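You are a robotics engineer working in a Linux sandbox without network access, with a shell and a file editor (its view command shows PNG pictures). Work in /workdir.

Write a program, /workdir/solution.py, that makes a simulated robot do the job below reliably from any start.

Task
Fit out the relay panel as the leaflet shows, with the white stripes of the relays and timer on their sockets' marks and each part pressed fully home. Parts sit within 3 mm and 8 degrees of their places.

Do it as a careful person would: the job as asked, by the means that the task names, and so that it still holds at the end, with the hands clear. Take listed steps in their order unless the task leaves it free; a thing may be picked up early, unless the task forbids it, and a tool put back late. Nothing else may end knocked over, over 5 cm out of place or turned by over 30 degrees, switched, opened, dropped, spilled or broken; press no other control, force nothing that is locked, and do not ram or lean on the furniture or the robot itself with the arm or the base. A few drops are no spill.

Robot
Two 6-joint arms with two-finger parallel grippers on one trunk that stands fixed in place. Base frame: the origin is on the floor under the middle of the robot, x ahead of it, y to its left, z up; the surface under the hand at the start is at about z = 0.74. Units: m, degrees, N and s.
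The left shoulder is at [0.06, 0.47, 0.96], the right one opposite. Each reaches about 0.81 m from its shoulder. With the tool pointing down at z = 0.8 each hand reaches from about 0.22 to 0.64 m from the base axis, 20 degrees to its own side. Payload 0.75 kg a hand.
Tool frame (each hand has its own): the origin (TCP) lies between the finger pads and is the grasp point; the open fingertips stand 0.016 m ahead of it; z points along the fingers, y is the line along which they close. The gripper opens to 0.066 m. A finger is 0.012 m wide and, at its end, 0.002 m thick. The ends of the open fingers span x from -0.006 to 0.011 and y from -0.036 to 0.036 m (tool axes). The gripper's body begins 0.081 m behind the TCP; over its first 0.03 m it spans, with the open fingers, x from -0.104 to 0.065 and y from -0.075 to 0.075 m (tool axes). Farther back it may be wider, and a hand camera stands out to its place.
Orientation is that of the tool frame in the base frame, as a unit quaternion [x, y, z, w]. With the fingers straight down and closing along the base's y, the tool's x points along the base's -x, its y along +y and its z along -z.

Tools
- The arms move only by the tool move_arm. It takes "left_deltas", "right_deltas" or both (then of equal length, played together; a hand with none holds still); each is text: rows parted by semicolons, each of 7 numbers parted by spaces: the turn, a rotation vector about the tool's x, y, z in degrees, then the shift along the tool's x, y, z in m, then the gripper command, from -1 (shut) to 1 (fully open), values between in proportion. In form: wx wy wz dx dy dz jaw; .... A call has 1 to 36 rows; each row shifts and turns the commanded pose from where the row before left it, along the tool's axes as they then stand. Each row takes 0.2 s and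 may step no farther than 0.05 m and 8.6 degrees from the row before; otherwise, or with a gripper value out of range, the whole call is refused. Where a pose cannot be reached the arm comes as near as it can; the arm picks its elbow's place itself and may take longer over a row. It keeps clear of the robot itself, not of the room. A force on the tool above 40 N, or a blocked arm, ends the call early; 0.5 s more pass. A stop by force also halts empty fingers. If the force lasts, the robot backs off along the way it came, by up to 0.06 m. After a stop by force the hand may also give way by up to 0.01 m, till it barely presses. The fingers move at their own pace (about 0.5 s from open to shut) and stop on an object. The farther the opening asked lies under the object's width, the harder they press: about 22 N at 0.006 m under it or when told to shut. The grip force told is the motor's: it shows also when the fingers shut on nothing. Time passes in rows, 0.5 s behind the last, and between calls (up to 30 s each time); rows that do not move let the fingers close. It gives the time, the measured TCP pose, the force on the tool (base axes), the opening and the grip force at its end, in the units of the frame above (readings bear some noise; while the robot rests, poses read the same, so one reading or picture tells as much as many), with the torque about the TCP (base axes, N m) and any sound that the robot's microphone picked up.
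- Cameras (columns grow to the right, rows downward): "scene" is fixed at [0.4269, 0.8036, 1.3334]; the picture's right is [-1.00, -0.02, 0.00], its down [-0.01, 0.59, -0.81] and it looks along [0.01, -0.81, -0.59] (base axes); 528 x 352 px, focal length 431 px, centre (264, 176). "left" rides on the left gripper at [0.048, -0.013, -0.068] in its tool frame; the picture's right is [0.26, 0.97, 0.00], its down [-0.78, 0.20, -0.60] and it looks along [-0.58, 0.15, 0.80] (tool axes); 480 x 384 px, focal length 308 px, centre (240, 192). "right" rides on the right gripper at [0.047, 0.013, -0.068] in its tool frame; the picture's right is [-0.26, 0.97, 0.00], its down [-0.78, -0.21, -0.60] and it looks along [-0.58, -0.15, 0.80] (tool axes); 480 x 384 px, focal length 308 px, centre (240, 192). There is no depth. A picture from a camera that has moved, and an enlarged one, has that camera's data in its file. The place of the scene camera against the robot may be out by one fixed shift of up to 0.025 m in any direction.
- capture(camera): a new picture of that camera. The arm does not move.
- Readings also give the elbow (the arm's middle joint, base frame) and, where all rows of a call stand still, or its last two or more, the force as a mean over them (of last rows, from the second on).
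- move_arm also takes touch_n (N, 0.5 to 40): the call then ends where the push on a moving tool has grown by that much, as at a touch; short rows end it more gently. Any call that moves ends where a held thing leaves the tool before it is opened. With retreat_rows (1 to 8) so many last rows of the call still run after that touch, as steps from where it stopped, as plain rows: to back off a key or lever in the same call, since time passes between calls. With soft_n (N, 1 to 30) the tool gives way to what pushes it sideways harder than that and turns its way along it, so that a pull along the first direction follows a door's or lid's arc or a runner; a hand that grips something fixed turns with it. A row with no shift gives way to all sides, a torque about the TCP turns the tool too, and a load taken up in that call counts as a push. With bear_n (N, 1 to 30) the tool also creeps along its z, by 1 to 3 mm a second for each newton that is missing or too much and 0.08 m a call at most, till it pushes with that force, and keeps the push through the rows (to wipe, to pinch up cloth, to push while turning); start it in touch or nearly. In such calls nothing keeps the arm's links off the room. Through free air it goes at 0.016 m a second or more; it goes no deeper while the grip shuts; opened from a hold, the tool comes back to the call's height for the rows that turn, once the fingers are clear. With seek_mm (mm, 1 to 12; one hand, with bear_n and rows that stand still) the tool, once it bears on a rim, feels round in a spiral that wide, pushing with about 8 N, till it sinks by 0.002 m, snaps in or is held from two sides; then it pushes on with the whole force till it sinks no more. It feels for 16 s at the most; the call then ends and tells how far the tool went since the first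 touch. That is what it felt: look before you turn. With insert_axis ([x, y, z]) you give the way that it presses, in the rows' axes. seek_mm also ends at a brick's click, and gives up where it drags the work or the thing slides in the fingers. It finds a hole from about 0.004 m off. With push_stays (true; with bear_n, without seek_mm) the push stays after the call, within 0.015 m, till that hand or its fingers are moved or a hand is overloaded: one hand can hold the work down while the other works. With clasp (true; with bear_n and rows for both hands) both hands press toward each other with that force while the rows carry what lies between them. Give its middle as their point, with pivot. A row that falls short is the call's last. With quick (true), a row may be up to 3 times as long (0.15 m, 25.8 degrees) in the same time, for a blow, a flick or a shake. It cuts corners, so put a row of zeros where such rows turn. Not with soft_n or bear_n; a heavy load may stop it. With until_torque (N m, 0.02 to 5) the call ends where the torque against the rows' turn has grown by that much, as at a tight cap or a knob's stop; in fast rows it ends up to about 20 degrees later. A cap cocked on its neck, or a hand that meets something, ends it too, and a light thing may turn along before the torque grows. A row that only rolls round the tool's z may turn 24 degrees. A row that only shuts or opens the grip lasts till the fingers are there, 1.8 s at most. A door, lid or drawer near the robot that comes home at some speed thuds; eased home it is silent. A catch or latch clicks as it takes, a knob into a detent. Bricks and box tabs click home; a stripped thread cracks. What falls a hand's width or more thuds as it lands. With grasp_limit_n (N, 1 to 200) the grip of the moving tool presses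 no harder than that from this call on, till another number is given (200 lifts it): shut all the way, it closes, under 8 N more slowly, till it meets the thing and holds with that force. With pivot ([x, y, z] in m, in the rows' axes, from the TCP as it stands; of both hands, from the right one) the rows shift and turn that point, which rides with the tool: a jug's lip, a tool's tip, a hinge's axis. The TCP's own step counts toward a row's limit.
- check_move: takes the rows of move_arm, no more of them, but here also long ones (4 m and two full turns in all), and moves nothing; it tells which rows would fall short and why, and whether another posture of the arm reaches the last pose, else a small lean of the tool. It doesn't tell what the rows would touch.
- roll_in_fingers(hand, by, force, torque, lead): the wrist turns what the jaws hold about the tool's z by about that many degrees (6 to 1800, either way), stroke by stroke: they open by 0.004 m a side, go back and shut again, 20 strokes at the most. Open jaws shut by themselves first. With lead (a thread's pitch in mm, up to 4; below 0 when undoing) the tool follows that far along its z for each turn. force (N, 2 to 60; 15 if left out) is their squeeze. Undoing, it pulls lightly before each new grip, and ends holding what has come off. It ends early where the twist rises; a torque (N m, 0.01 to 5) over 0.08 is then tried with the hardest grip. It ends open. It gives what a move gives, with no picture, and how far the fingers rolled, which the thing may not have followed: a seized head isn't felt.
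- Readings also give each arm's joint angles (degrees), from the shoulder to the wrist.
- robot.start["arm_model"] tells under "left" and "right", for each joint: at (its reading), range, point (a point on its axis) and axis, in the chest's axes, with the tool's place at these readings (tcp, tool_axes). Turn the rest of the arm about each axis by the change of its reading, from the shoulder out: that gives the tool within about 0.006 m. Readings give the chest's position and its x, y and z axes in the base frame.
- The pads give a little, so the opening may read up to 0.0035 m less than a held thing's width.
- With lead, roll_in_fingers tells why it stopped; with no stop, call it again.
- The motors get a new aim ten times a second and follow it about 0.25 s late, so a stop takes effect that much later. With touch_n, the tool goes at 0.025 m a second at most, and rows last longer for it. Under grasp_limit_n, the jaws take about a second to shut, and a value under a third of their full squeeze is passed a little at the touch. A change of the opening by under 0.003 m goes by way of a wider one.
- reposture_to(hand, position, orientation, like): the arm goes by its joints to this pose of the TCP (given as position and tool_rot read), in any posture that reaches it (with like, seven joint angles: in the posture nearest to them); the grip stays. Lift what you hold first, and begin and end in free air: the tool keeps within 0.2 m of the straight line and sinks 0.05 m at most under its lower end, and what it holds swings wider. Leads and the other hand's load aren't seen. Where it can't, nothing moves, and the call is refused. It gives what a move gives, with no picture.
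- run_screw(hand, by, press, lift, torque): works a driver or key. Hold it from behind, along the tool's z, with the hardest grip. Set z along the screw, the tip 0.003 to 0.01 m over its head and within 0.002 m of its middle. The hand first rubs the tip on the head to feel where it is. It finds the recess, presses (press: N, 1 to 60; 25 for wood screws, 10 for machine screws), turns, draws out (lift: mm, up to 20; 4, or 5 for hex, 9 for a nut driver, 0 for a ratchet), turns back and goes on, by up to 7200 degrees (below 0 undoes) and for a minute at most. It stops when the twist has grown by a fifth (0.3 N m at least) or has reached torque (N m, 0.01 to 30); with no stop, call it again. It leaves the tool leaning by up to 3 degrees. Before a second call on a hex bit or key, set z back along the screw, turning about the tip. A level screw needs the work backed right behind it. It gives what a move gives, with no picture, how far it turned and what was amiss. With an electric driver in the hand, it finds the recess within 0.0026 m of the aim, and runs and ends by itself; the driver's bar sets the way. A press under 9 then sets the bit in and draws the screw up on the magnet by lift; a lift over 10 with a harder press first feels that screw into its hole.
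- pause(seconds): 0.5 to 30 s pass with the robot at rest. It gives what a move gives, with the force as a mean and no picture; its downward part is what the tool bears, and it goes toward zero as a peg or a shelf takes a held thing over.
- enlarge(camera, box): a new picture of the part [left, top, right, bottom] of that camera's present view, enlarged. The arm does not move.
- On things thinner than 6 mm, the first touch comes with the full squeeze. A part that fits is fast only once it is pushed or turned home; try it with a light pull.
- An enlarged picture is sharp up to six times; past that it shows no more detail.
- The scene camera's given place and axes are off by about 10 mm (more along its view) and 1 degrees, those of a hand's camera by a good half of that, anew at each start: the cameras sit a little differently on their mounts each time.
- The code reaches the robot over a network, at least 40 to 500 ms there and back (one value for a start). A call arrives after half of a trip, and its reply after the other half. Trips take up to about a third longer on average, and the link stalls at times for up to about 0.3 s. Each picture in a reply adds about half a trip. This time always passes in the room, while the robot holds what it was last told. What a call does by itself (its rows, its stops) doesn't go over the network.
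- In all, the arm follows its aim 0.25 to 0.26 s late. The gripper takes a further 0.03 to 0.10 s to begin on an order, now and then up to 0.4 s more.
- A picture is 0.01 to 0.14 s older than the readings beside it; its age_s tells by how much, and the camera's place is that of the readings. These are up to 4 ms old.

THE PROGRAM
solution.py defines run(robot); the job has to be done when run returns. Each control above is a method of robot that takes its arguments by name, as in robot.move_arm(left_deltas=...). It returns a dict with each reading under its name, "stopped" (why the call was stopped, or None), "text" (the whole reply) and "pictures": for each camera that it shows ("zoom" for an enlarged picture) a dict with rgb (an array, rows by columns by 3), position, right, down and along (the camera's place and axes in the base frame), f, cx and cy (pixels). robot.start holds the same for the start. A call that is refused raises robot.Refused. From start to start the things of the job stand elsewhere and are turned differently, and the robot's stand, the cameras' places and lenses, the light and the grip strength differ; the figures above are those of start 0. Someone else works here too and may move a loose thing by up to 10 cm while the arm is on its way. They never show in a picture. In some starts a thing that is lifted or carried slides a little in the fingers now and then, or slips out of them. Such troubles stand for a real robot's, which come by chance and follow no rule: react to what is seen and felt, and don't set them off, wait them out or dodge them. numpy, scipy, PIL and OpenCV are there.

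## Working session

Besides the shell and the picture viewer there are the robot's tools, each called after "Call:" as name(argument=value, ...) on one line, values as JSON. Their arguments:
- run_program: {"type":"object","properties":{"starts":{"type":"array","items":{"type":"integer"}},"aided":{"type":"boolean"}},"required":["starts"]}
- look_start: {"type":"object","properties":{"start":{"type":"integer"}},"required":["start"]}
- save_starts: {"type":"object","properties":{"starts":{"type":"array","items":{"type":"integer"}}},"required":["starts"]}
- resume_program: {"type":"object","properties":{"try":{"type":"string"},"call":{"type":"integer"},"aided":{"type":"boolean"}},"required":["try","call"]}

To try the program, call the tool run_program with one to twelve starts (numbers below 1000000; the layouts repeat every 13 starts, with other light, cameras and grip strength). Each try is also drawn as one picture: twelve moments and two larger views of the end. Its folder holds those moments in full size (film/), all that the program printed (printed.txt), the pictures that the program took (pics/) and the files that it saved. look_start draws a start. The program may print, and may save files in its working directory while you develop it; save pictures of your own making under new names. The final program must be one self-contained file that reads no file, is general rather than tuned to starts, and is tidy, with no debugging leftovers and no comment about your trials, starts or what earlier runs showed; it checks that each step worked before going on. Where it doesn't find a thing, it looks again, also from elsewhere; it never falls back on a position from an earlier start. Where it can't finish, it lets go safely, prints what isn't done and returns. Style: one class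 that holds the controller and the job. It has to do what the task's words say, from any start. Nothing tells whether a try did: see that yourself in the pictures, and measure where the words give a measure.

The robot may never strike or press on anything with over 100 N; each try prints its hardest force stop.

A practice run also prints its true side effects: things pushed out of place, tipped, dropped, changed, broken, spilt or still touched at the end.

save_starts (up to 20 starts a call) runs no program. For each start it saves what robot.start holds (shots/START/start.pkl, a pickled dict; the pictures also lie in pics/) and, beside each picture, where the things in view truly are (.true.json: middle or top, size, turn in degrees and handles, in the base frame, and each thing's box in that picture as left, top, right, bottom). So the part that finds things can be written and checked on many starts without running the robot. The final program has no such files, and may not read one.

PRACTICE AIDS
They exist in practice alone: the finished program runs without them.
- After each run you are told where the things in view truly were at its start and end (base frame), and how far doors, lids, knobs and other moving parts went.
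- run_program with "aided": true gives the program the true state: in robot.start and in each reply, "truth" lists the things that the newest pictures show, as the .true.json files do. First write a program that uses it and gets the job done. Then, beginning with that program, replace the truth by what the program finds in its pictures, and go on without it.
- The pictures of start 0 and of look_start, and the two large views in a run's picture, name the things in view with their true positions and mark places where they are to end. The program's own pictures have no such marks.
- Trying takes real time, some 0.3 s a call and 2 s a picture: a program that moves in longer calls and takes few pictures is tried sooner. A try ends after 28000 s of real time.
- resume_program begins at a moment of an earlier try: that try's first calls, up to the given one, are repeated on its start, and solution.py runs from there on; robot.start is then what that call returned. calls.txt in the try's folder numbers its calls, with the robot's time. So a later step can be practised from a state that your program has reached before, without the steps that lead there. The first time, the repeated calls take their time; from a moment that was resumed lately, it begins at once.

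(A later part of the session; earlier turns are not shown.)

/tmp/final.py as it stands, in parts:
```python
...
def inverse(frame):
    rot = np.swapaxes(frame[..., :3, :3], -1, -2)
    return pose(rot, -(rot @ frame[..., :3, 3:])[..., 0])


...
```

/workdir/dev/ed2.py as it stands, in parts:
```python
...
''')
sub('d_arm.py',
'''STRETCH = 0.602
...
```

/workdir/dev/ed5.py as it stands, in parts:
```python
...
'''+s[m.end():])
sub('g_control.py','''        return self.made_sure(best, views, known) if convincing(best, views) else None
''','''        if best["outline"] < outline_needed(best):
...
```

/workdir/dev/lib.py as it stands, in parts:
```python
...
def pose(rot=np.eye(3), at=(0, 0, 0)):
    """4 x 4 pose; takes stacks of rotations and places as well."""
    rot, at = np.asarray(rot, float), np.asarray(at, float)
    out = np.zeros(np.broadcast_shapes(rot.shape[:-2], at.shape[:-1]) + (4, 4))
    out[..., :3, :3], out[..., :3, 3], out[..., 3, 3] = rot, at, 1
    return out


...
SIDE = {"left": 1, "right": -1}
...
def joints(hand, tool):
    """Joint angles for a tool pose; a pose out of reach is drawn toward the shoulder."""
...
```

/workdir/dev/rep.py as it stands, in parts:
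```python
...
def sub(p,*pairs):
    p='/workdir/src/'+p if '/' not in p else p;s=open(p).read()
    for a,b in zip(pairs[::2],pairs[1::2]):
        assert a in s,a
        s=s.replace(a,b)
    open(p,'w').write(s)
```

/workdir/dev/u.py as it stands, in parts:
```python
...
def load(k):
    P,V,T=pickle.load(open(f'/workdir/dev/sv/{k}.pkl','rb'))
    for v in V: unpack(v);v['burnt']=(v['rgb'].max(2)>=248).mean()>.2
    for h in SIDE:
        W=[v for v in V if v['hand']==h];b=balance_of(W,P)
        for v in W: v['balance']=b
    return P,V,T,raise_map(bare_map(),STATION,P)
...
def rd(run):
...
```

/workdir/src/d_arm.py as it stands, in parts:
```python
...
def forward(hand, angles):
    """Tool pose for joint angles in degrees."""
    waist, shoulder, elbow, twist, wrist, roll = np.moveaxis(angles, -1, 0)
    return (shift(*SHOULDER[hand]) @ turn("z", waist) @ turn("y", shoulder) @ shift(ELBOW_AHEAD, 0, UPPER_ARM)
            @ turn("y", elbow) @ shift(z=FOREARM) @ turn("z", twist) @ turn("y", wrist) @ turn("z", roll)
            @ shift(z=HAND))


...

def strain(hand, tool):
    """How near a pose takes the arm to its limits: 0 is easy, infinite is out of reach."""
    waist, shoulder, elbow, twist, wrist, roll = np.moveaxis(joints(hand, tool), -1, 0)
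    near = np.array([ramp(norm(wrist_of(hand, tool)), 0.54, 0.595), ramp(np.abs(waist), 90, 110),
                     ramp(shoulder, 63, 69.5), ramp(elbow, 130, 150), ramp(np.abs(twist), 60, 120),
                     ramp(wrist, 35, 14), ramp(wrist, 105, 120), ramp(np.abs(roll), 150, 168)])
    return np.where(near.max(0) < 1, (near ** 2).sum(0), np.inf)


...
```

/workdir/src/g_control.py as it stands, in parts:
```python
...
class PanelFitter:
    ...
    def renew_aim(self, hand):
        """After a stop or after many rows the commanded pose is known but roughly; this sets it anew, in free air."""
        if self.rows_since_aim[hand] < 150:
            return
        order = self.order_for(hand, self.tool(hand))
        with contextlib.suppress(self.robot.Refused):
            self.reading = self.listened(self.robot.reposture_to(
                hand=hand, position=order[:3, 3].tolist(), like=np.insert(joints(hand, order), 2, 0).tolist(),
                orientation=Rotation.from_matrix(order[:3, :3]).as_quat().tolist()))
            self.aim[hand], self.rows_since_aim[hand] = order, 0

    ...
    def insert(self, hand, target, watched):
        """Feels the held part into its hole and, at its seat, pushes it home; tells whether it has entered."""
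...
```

Call:
resume_program(try="041_start174", call=572)

```text
start 174: the program ran to its end; ended at 3651 s after 734 calls; force stops 0; side effects: none; picture: runs/046_start174/film.png
truly, at the start (base frame, m): blue topped relay middle [0.322, 0.125, 0.772], turned 57.0 degrees; orange relay middle [0.354, 0.022, 0.772], turned 92.0 degrees; blue topped relay middle [0.397, 0.39, 0.772], turned 51.0 degrees; grey timer middle [0.688, 0.125, 0.756], turned 177.0 degrees; green fuse middle [0.648, -0.148, 0.747], turned -70.0 degrees; green fuse middle [0.564, -0.107, 0.747], turned 65.0 degrees; red fuse middle [0.428, -0.045, 0.752], turned 104.0 degrees; clear fuse cover middle [0.563, -0.179, 0.758], turned 102.0 degrees; clear fuse cover middle [0.641, -0.079, 0.758], turned 178.0 degrees; clear fuse cover middle [0.544, -0.255, 0.758], turned 167.0 degrees; red link plug middle [0.618, 0.214, 0.762], turned 0.0 degrees; yellow link plug middle [0.383, 0.144, 0.759], turned 27.0 degrees; blue link plug middle [0.446, 0.204, 0.759], turned 46.0 degrees; black link plug middle [0.353, 0.223, 0.759], turned 50.0 degrees
truly, at the end (base frame, m): blue topped relay middle [0.322, 0.125, 0.772], turned 57.0 degrees; orange relay middle [0.354, 0.022, 0.772], turned 92.0 degrees; blue topped relay middle [0.397, 0.39, 0.772], turned 51.0 degrees; grey timer middle [0.688, 0.125, 0.756], turned 177.0 degrees; green fuse middle [0.489, 0.162, 0.77], turned -90.0 degrees; green fuse middle [0.489, 0.122, 0.77], turned -90.0 degrees; red fuse middle [0.489, 0.082, 0.77], turned -90.0 degrees; clear fuse cover middle [0.488, 0.122, 0.776], turned -90.0 degrees; clear fuse cover middle [0.708, -0.033, 0.758], turned 168.0 degrees; clear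 fuse cover middle [0.488, 0.162, 0.776], turned 90.0 degrees; red link plug middle [0.618, 0.214, 0.762], turned 0.0 degrees; yellow link plug middle [0.383, 0.144, 0.759], turned 27.0 degrees; blue link plug middle [0.446, 0.204, 0.759], turned 46.0 degrees; black link plug middle [0.353, 0.223, 0.759], turned 50.0 degrees; leaflet middle [0.825, 0.04, 0.873], turned -88.0 degrees; blue work shirt middle [0.516, 0.623, 0.784], its own corners (two of the hem, then the upper outer ends) [[0.423, 0.615, 0.744], [0.527, 0.642, 0.742], [0.436, 0.494, 0.752], [0.448, 0.682, 0.741]], the middle of its top edge [0.627, 0.591, 0.744], 12% lying open
fuse cover: no grasp and no fingertip reaches the part
fuse cover: no grasp and no fingertip reaches the part
fuse cover: no grasp and no fingertip reaches the part
fuse cover: no grasp and no fingertip reaches the part
fuse cover: no grasp and no fingertip reaches the part
fuse cover: no grasp and no fingertip reaches the part
```

```bash
cd /workdir; python3 dev/final.py; grep "MOVE\|MISHAP\|STOPPED\|Error\|pass True 6" runs/046_start174/log.txt | cut -c1-200
```

```text
unused var search score
unused var cast_votes tally
unused def __init__
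undefined set() 2265 lines
1740 pass True 6 []
1740 ==== MOVE grey cover inf None [702.6 -30. 757.6] call 121 cpu 86 real 340
1740 OUTER MISHAP no grasp and no fingertip reaches the part
1811 STOPPED None ['left hand out of reach, approached as far as the arm can: row 22 (row 22: joint 6 at its end (1 is at the shoulder); short by 0.005 m and 7.0 degrees)']
1917 pass True 6 []
1917 ==== MOVE grey cover inf None [702.6 -30. 757.6] call 183 cpu 96 real 499
1917 OUTER MISHAP no grasp and no fingertip reaches the part
2002 STOPPED None ['left hand out of reach, approached as far as the arm can: row 15 (row 15: joint 6 at its end (1 is at the shoulder); short by 0.005 m and 5.0 degrees)']
2181 STOPPED None ['left hand out of reach, approached as far as the arm can: row 25 (row 25: joint 4, 6 at its end (1 is at the shoulder); short by 0.005 m and 3.0 degrees)']
2308 pass True 6 ['greycover']
2389 STOPPED None ['left hand out of reach, approached as far as the arm can: row 22 (row 22: joint 4, 6 at its end (1 is at the shoulder); short by 0.003 m and 8.0 degrees)']
2555 pass True 6 []
2555 ==== MOVE grey cover inf None [702.3 -30.1 756.4] call 382 cpu 228 real 1101
2555 OUTER MISHAP no grasp and no fingertip reaches the part
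2555 ==== MOVE grey cover inf None [702.3 -30.1 756.4] call 382 cpu 228 real 1101
2555 OUTER MISHAP no grasp and no fingertip reaches the part
2910 STOPPED None ['left hand out of reach, approached as far as the arm can: row 25 (row 25: joint 4, 6 at its end (1 is at the shoulder); short by 0.008 m and 2.0 degrees)']
2943 pass True 6 ['greycover']
3066 STOPPED None ['left hand out of reach, approached as far as the arm can: row 22 (row 22: joint 6 at its end (1 is at the shoulder); short by 0.005 m and 8.0 degrees)']
3204 pass True 6 []
3204 ==== MOVE grey cover inf None [700.9 -30.3 757.3] call 586 cpu 357 real 1762
3204 OUTER MISHAP no grasp and no fingertip reaches the part
3247 STOPPED None ['left hand out of reach, approached as far as the arm can: row 22 (row 22: joint 4, 6 at its end (1 is at the shoulder); short by 0.003 m and 8.0 degrees)']
3593 pass True 6 ['blackplug']
3650 ==== MOVE grey cover inf None [702.2 -31.1 756. ] call 731 cpu 464 real 2126
3650 OUTER MISHAP no grasp and no fingertip reaches the part
3650 [' File "solution.py", line 2362, in run', ' File "solution.py", line 2267, in work'] RuntimeError: the fuse cover can't be fitted
```

```bash
cd /workdir; cat > /tmp/v.py <<'E'
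exec(open('/workdir/dev/u.py').read())
D=rd('046_start174')
for t0 in (1811,2181):
  for m in D['move']:
    if t0-1<m[5]<t0+6:
        print(m[0],round(m[5],1),len(m[1]));J=joints(m[0],m[1])
        for j,p in list(zip(J,m[1]))[::4]+[(J[-1],m[1][-1])]: print('  ',j.round(),p[:3,3].round(2))
        print('  read',joints(m[0],m[2]).round())
E
python3 /tmp/v.py; grep -l "at its end" runs/03[5-9]*/log.txt runs/040*/log.txt | wc -l; grep -h "STOPPED" runs/03[5-9]*/log.txt runs/040*/log.txt | cut -c1-170; sed -n 1,86p src/e_plan.py
```

```text
left 1811.1 53
   [ 18.  28.  80. -65.  69. -87.] [0.61 0.47 1.  ]
   [  17.   24.   65.  -59.   79. -100.] [0.6  0.46 1.11]
   [ 12.  25.  63. -52.  79. -77.] [0.6  0.43 1.1 ]
   [  7.  26.  60. -44.  80. -54.] [0.6  0.4  1.08]
   [  2.  27.  58. -37.  80. -31.] [0.6  0.38 1.07]
   [ -2.  28.  56. -30.  79.  -8.] [0.6  0.35 1.07]
   [ -7.  29.  53. -23.  79.  15.] [0.6  0.33 1.06]
   [-12.  30.  51. -16.  78.  38.] [0.61 0.3  1.06]
   [-16.  31.  48.  -9.  77.  61.] [0.61 0.28 1.07]
   [-21.  32.  45.  -3.  76.  84.] [0.61 0.25 1.08]
   [-26.  33.  42.   3.  75. 108.] [0.61 0.22 1.09]
   [-31.  34.  39.   9.  73. 131.] [0.6  0.18 1.1 ]
   [-34.  32.  52.  15.  61. 144.] [0.6  0.16 1.06]
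   [-34.  32.  63.  17.  50. 139.] [0.6  0.16 1.  ]
   [-34.  32.  63.  17.  50. 139.] [0.6  0.16 1.  ]
  read [ -3.  29.  55. -28.  80.  -5.]
left 2180.8 28
   [-32.  20. 102. -23.  49. 144.] [0.41 0.18 0.87]
   [-27.  11. 105. -20.  55. 122.] [0.41 0.23 0.92]
   [-21.   2. 107. -17.  62.  96.] [0.4  0.28 0.97]
   [-16.  -8. 109. -13.  69.  72.] [0.39 0.33 1.02]
   [-10. -17. 111. -10.  75.  48.] [0.36 0.38 1.05]
   [ -5. -25. 113.  -7.  82.  25.] [0.32 0.42 1.08]
   [  0. -34. 114.  -5.  87.   4.] [0.28 0.45 1.1 ]
   [  1. -35. 115.  -4.  89.  -1.] [0.27 0.46 1.1 ]
  read [  1. -33. 114.  -7.  88.   5.]
10
656 STOPPED stopped in row 9 (left hand): the held thing left the tool; the commanded pose is now the measured one []
473 STOPPED stopped in row 1 (right hand): the held thing left the tool; the commanded pose is now the measured one []
1258 STOPPED stopped in row 16 (right hand): the held thing left the tool; the commanded pose is now the measured one []
1614 STOPPED stopped in row 10 (right hand): the held thing left the tool; the commanded pose is now the measured one []
649 STOPPED None ['left hand out of reach, approached as far as the arm can: row 4 (row 4: the arm would meet the other arm; short by 0.006 m and 0.0 degrees)']
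650 STOPPED None ['left hand out of reach, approached as far as the arm can: row 1 (row 1: the arm would meet the other arm; short by 0.021 m and 1.0 degrees)']
651 STOPPED None ['left hand out of reach, approached as far as the arm can: row 1 (row 1: the arm would meet the other arm; short by 0.02 m and 1.0 degrees)']
652 STOPPED None ['left hand out of reach, approached as far as the arm can: row 1 (row 1: the arm would meet the other arm; short by 0.02 m and 1.0 degrees)']
653 STOPPED None ['left hand out of reach, approached as far as the arm can: row 1 (row 1: the arm would meet the other arm; short by 0.02 m and 1.0 degrees)']
654 STOPPED None ['left hand out of reach, approached as far as the arm can: row 1 (row 1: the arm would meet the other arm; short by 0.02 m and 1.0 degrees)']
655 STOPPED None ['left hand out of reach, approached as far as the arm can: row 1 (row 1: the arm would meet the other arm; short by 0.021 m and 1.0 degrees)']
656 STOPPED None ['left hand out of reach, approached as far as the arm can: row 1 (row 1: the arm would meet the other arm; short by 0.021 m and 1.0 degrees)']
657 STOPPED None ['left hand out of reach, approached as far as the arm can: row 1 (row 1: the arm would meet the other arm; short by 0.021 m and 1.0 degrees)']
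659 STOPPED None ['left hand out of reach, approached as far as the arm can: row 1 (row 1: the arm would meet the other arm; short by 0.02 m and 1.0 degrees)']
660 STOPPED None ['left hand out of reach, approached as far as the arm can: row 1 (row 1: the arm would meet the other arm; short by 0.02 m and 1.0 degrees)']
661 STOPPED None ['left hand out of reach, approached as far as the arm can: row 1 (row 1: the arm would meet the other arm; short by 0.02 m and 1.0 degrees)']
663 STOPPED None ['right hand out of reach, approached as far as the arm can: row 1 (row 1: the arm would meet the other arm; short by 0.015 m and 0.0 degrees)']
665 STOPPED None ['left hand out of reach, approached as far as the arm can: row 1 (row 1: the arm would meet the other arm; short by 0.016 m and 1.0 degrees)']
666 STOPPED None ['left hand out of reach, approached as far as the arm can: row 1 (row 1: the arm would meet the other arm; short by 0.017 m and 1.0 degrees)']
668 STOPPED stopped in row 1 (left hand): the arm was blocked (arm near the other arm); the commanded pose is now the meas ['left hand out of reach, approached as far as 
669 STOPPED None ['left hand out of reach, approached as far as the arm can: row 1 (row 1: the arm would meet the other arm; short by 0.018 m and 1.0 degrees)']
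671 STOPPED None ['left hand out of reach, approached as far as the arm can: row 1 (row 1: the arm would meet the other arm; short by 0.018 m and 1.0 degrees)']
673 STOPPED None ['left hand out of reach, approached as far as the arm can: row 1 (row 1: the arm would meet the other arm; short by 0.017 m and 1.0 degrees)']
674 STOPPED None ['left hand out of reach, approached as far as the arm can: row 1 (row 1: the arm would meet the other arm; short by 0.018 m and 1.0 degrees)']
676 STOPPED None ['left hand out of reach, approached as far as the arm can: row 1 (row 1: the arm would meet the other arm; short by 0.017 m and 1.0 degrees)']
678 STOPPED None ['left hand out of reach, approached as far as the arm can: row 1 (row 1: the arm would meet the other arm; short by 0.016 m and 1.0 degrees)']
680 STOPPED None ['left hand out of reach, approached as far as the arm can: row 1 (row 1: the arm would meet the other arm; short by 0.017 m and 1.0 degrees)']
681 STOPPED None ['left hand out of reach, approached as far as the arm can: row 1 (row 1: the arm would meet the other arm; short by 0.017 m and 1.0 degrees)']
683 STOPPED None ['left hand out of reach, approached as far as the arm can: row 1 (row 1: the arm would meet the other arm; short by 0.017 m and 1.0 degrees)']
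685 STOPPED None ['left hand out of reach, approached as far as the arm can: row 1 (row 1: the arm would meet the other arm; short by 0.017 m and 1.0 degrees)']
686 STOPPED None ['left hand out of reach, approached as far as the arm can: row 1 (row 1: the arm would meet the other arm; short by 0.018 m and 1.0 degrees)']
688 STOPPED None ['left hand out of reach, approached as far as the arm can: row 1 (row 1: the arm would meet the other arm; short by 0.02 m and 1.0 degrees)']
688 STOPPED None ['left hand out of reach, approached as far as the arm can: row 1 (row 1: the arm would meet the other arm; short by 0.02 m and 1.0 degrees)']
690 STOPPED None ['left hand out of reach, approached as far as the arm can: row 1 (row 1: the arm would meet the other arm; short by 0.02 m and 1.0 degrees)']
690 STOPPED None ['left hand out of reach, approached as far as the arm can: row 1 (row 1: the arm would meet the other arm; short by 0.02 m and 1.0 degrees)']
692 STOPPED None ['left hand out of reach, approached as far as the arm can: row 1 (row 1: the arm would meet the other arm; short by 0.017 m and 1.0 degrees)']
694 STOPPED None ['left hand out of reach, approached as far as the arm can: row 1 (row 1: the arm would meet the other arm; short by 0.017 m and 1.0 degrees)']
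696 STOPPED None ['left hand out of reach, approached as far as the arm can: row 1 (row 1: the arm would meet the other arm; short by 0.018 m and 1.0 degrees)']
1704 STOPPED stopped in row 5 (left hand): the force on the tool passed its limit at 40 N (the readings are from after the []
1706 STOPPED stopped in row 6 (left hand): the held thing left the tool; the commanded pose is now the measured one []
2029 STOPPED stopped in row 9 (right hand): the held thing left the tool; the commanded pose is now the measured one []
1303 STOPPED stopped in row 10 (left hand): the held thing left the tool; the commanded pose is now the measured one []
1488 STOPPED stopped in row 2 (left hand): the held thing left the tool; the commanded pose is now the measured one []
726 STOPPED stopped in row 1 (left hand): the force on the tool passed its limit at 40 N (the readings are from after the []
1870 STOPPED stopped in row 10 (left hand): the held thing left the tool; the commanded pose is now the measured one []
1294 STOPPED stopped in row 5 (left hand): the force on the tool passed its limit at 40 N (the readings are from after the []
1300 STOPPED stopped in row 5 (left hand): the force on the tool passed its limit at 40 N (the readings are from after the []
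2164 STOPPED None ["right hand out of reach, approached as far as the arm can: row 1 (row 1: the arm can't take that pose from this posture; short by 0.0 m and 3.0 degree
1308 STOPPED stopped in row 6 (left hand): the held thing left the tool; the commanded pose is now the measured one []
1518 STOPPED stopped in row 1 (left hand): the held thing left the tool; the commanded pose is now the measured one []
1395 STOPPED stopped in row 5 (left hand): the held thing left the tool; the commanded pose is now the measured one []
1540 STOPPED stopped in row 2 (right hand): the held thing left the tool; the commanded pose is now the measured one []
1538 STOPPED stopped in row 5 (left hand): the held thing left the tool; the commanded pose is now the measured one []


# ---------------------------------------------------------------- where to look from

NEAR = (0.2, 0.27, 0.35, 0.45)  # distances for a close look at a part
FAR = (0.3, 0.36, 0.45)  # distances for a look round it


def viewing_poses(hand, point, distance):
    """Tool poses whose camera shows the point, from this distance, between the open fingers."""
    bearing = np.degrees(np.arctan2(*(point - SHOULDER[hand])[1::-1]))
    lean, swing, roll = (grid.ravel() for grid in np.meshgrid(
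        np.arange(-24, 85, 12), np.arange(-36, 37, 12), np.arange(-160, 161, 20)))
    ahead = CAMERA + distance * turn("y", -21)[:3, 2]
    tools = (pose(at=point) @ turn("z", bearing) @ turn("y", 180 - lean) @ turn("x", swing) @ turn("z", roll)
             @ pose(at=-ahead))
    return tools[strain(hand, tools) < 0.8]


def sight_lines(tools, point):
    """The directions from a point to the hand's camera at each of the poses."""
    return unit(apply(tools, CAMERA[None])[..., 0, :] - point)


def survey_poses(hand, panel):
    """Poses, high over the bench, that show a hand's side of the work place from several directions."""
    side, chosen = SIDE[hand], []
    for x, y, toward in ((0, 0, (0, 0.7)), (0, 0, (-0.7, 0)), (-0.16, 0.02, (0, 0)), (-0.16, 0.18, (0, -0.3)),
                         (-0.16, 0.33, (0, 0.1)), (-0.12, 0.2, (0.4, 0.3)), (0, 0.17, (0, 0)), (0, 0.33, (-0.3, -0.4)),
                         (0.13, 0.3, (0, 0)), (0.13, 0.18, (-0.2, 0.6)), (0.14, 0.05, (0, 0)),
                         (0.13, 0.2, (-0.7, -0.2))):
        point = apply(panel, np.array([[x, y * side, 0]]))[0]
        tools = np.concatenate([viewing_poses(hand, point, distance) for distance in (0.35, 0.4)])
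        tools = tools[tools[:, 2, 3] > np.where(tools[:, 0, 3] > panel[0, 3] + 0.06, 1.03, 0.98)]
        if len(tools):
            wanted = unit(np.array([toward[0], toward[1] * side, 1]))
            cost = norm(sight_lines(tools, point) - wanted) + 0.1 * strain(hand, tools)
            chosen.append(tools[np.argmin(cost + np.abs(joints(hand, tools)[:, 5]) / 1500)])
    return chosen


def in_sight(eyes, points, heights, blockers=()):
    """For each eye, the share of the points that neither things on the bench nor the solids hide from it."""
    rays = unit(eyes[:, None] - points)
    steps = points[:, None] + rays[:, :, None] * np.r_[np.arange(6, 60, 6), np.arange(60, 220, 16)][:, None] * MM
    clear = steps[..., 2] > lookup(heights, cells(steps))
    for rings in blockers:
        normals, anchors = facets(rings)
        clear &= (steps @ normals.T > (normals * anchors).sum(1) + 2 * MM).any(-1)
    return clear.all(-1).mean(-1)


def lookout(hand, now, points, heights, clutter, shun, elevation, distances, busy=None):
    """The cost of the best pose from which a hand's camera sees the points, and that pose.

    It looks from another side than the eyes in `shun`. `busy` is the other hand's pose and opening, if that stays.
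    """
    site = points.mean(0)
    tools = np.concatenate([viewing_poses(hand, site, distance) for distance in distances])
    eyes, lines, angles = apply(tools, CAMERA[None])[:, 0], sight_lines(tools, site), joints(hand, tools)
    costs = (norm(eyes - site) + np.abs(np.degrees(np.arcsin(lines[:, 2])) - elevation) / 60
             + 0.3 * strain(hand, tools) + np.abs(angles - joints(hand, now)).max(-1) / 500)
    for eye in shun:
        costs += ramp(lines @ unit(eye - site), 0.5, 1) ** 2
    if busy:
        for share in np.linspace(0, 0.6, 6):
            drawn_back = forward(hand, angles + share * (PARKED - angles))
            costs[arms_apart(hand, drawn_back, busy[0]) < (0.185 if share else 0.21)] = np.inf
    index = np.argsort(costs)[:min(np.isfinite(costs).sum(), 600)]
    blanket = padded(np.maximum(heights, clutter).clip(TABLE + 0.055), 0.03)
    index = index[headroom(blanket, tools[index], hand_points(FULL_OPENING)[::3]) > 0.04]
    if not len(index):
        return np.inf, None
    blockers = [apply(busy[0], rings) for rings, _ in hand_solids(busy[1])] if busy else ()
    costs = costs[index] - 2.5 * in_sight(eyes[index], points, heights, blockers)
    return costs.min(), tools[index[costs.argmin()]]


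def hover_pose(hand, tool, heights):
    """A pose on the way to a grasp, clear of all things, from which the hand's camera sees the part."""
    backs = np.array([0.04, 0.07, 0.1, 0.14])
    poses = shift(z=0.03) @ tool @ shift(z=-backs)
    lifts = (0.028 - headroom(padded(heights, 0.012), poses, hand_points(FULL_OPENING))).clip(0)
    poses = shift(z=lifts) @ poses
    ahead = unit(apply(inverse(poses) @ tool, PAD[None])[:, 0] - CAMERA)
    return poses[np.argmin(lifts + backs + ramp(ahead[:, 0], -0.15, 0.3) + np.isinf(strain(hand, poses)))]
```

```bash
cd /workdir; cat > /tmp/v.py <<'E'
exec(open('/workdir/dev/u.py').read())
st=pickle.load(open('/workdir/shots/5/start.pkl','rb'))
for h in SIDE: print(st[h+'_joint angles'],joints(h,pose(Rotation.from_quat(st[h+'_tool_rot']).as_matrix(),st[h+'_position'])))
D=rd('046_start174')
for m in D['move']:
    if m[0]=='left' and 1700<m[5]<1812:
        J=joints(m[0],m[1]);print(round(m[5],1),len(J),J[0].round(),J[-1].round(),'minw',J[:,4].min().round(),'maxjump',np.abs(np.diff(J,axis=0)).max().round(), 'minz',m[1][:,2,3].min().round(2))
E
python3 /tmp/v.py; awk '$2>1700 && $2<1816 && /repost/' runs/046_start174/calls.txt; grep -h "at its end" runs/03[5-9]*/log.txt runs/040*/log.txt | grep -o "joint [0-9, ]* at" | sort | uniq -c
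```

```text
[41.8, 12.8, 0.0, 87.6, 0.0, 80.6, 41.6] [-41.84  12.76  87.53  -0.03  80.61 -41.61]
[-38.3, 1.8, 0.0, 88.9, -0.1, 91.0, -38.2] [-38.31   1.78  88.86   0.03  90.98 -38.19]
1717.6 20 [-45.  17. 107. -32.  35.  53.] [-42.  48.  54.  26.  32. 110.] minw 32.0 maxjump 4.0 minz 0.88
1723.9 28 [-42.  48.  54.  26.  32. 110.] [  1. -35. 115.  -4.  89.  -1.] minw 32.0 maxjump 5.0 minz 0.92
1732.8 13 [  1. -35. 115.  -4.  89.  -1.] [-18.   7. 125. -39.  50.   6.] minw 50.0 maxjump 5.0 minz 0.88
1736.1 13 [-18.   7. 125. -39.  50.   6.] [  1. -35. 115.  -4.  89.  -1.] minw 50.0 maxjump 5.0 minz 0.88
1752.8 22 [  1. -35. 115.  -4.  89.  -1.] [  1.  23.  89. -66.  69. -83.] minw 69.0 maxjump 5.0 minz 1.0
1759.9 32 [  1.  23.  89. -66.  69. -83.] [-64.  34.  57.  33.  94.   8.] minw 69.0 maxjump 4.0 minz 0.94
1765.5 21 [-64.  34.  58.  32.  94.   8.] [-32.  26.  65. -27.  92. -67.] minw 92.0 maxjump 5.0 minz 0.98
1771.3 26 [-32.  26.  65. -27.  92. -67.] [-53.  31.  65.  25. 106.  62.] minw 92.0 maxjump 6.0 minz 0.98
1777.5 28 [-53.  31.  65.  25. 106.  62.] [ 11.  11.  90. -23.  96. -45.] minw 96.0 maxjump 5.0 minz 0.99
1783.5 27 [ 11.  11.  90. -23.  96. -45.] [-15.  29.  59.  -2. 101.  88.] minw 96.0 maxjump 6.0 minz 1.0
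1786.6 12 [-15.  29.  59.  -2. 101.  88.] [-36.  28.  63.  22.  82. 100.] minw 82.0 maxjump 3.0 minz 1.0
1790.8 18 [-36.  28.  63.  22.  82. 100.] [-34.  27.  65.  28. 104.  12.] minw 82.0 maxjump 6.0 minz 1.0
1797.6 31 [-34.  27.  65.  28. 104.  12.] [  -0.   27.   55.  -19.   73. -132.] minw 73.0 maxjump 6.0 minz 1.0
1805.8 16 [  -1.   28.   55.  -18.   73. -132.] [ 18.  28.  80. -65.  69. -87.] minw 69.0 maxjump 16.0 minz 1.0
1811.1 53 [ 18.  28.  80. -65.  69. -87.] [-34.  32.  63.  17.  50. 139.] minw 50.0 maxjump 11.0 minz 1.0
689 1724.7 s reposture_to
702 1760.9 s reposture_to
717 1802.2 s reposture_to
721 1815.9 s reposture_to
     11 joint 2 at
```

```bash
cd /workdir; cat > /tmp/v.py <<'E'
exec(open('/workdir/dev/u.py').read())
for k in (5,8):
  st=pickle.load(open('/workdir/shots/%d/start.pkl'%k,'rb'))
  for h in SIDE:
    a=joints(h,pose(Rotation.from_quat(st[h+'_tool_rot']).as_matrix(),st[h+'_position']))
    mine=Rotation.from_matrix((forward(h,a+.1*np.eye(6))@inverse(forward(h,a)))[:,:3,:3]).as_rotvec()/np.radians(.1)
    print(h,(mine*np.delete(st['arm_model'][h]['axis'],2,0)).sum(1))
E
python3 /tmp/v.py
cat > /tmp/p.py <<'E'
exec(open('/workdir/dev/rep.py').read())
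sub('g_control.py','like=np.insert(joints(hand, order), 2, 0).tolist(),','like=as_read(hand, joints(hand, order)),')
sub('d_arm.py','''def strain(hand, tool):''','''def as_read(hand, angles):
    """Joint angles as the robot tells them: mirrored for the left arm, and with a third joint that never turns."""
    mirror = -SIDE[hand]
    return np.insert(angles * [mirror, 1, 1, mirror, 1, mirror], 2, 0).tolist()


def strain(hand, tool):''')
E
python3 /tmp/p.py; python3 dev/final.py; python3 dev/build.py dev/x_base.py
```

```text
left [-1.  1.  1. -1.  1. -1.]
right [1. 1. 1. 1. 1. 1.]
left [-1.  1.  1. -1.  1. -1.]
right [1. 1. 1. 1. 1. 1.]
unused var search score
unused var cast_votes tally
unused def __init__
undefined set() 2271 lines
```

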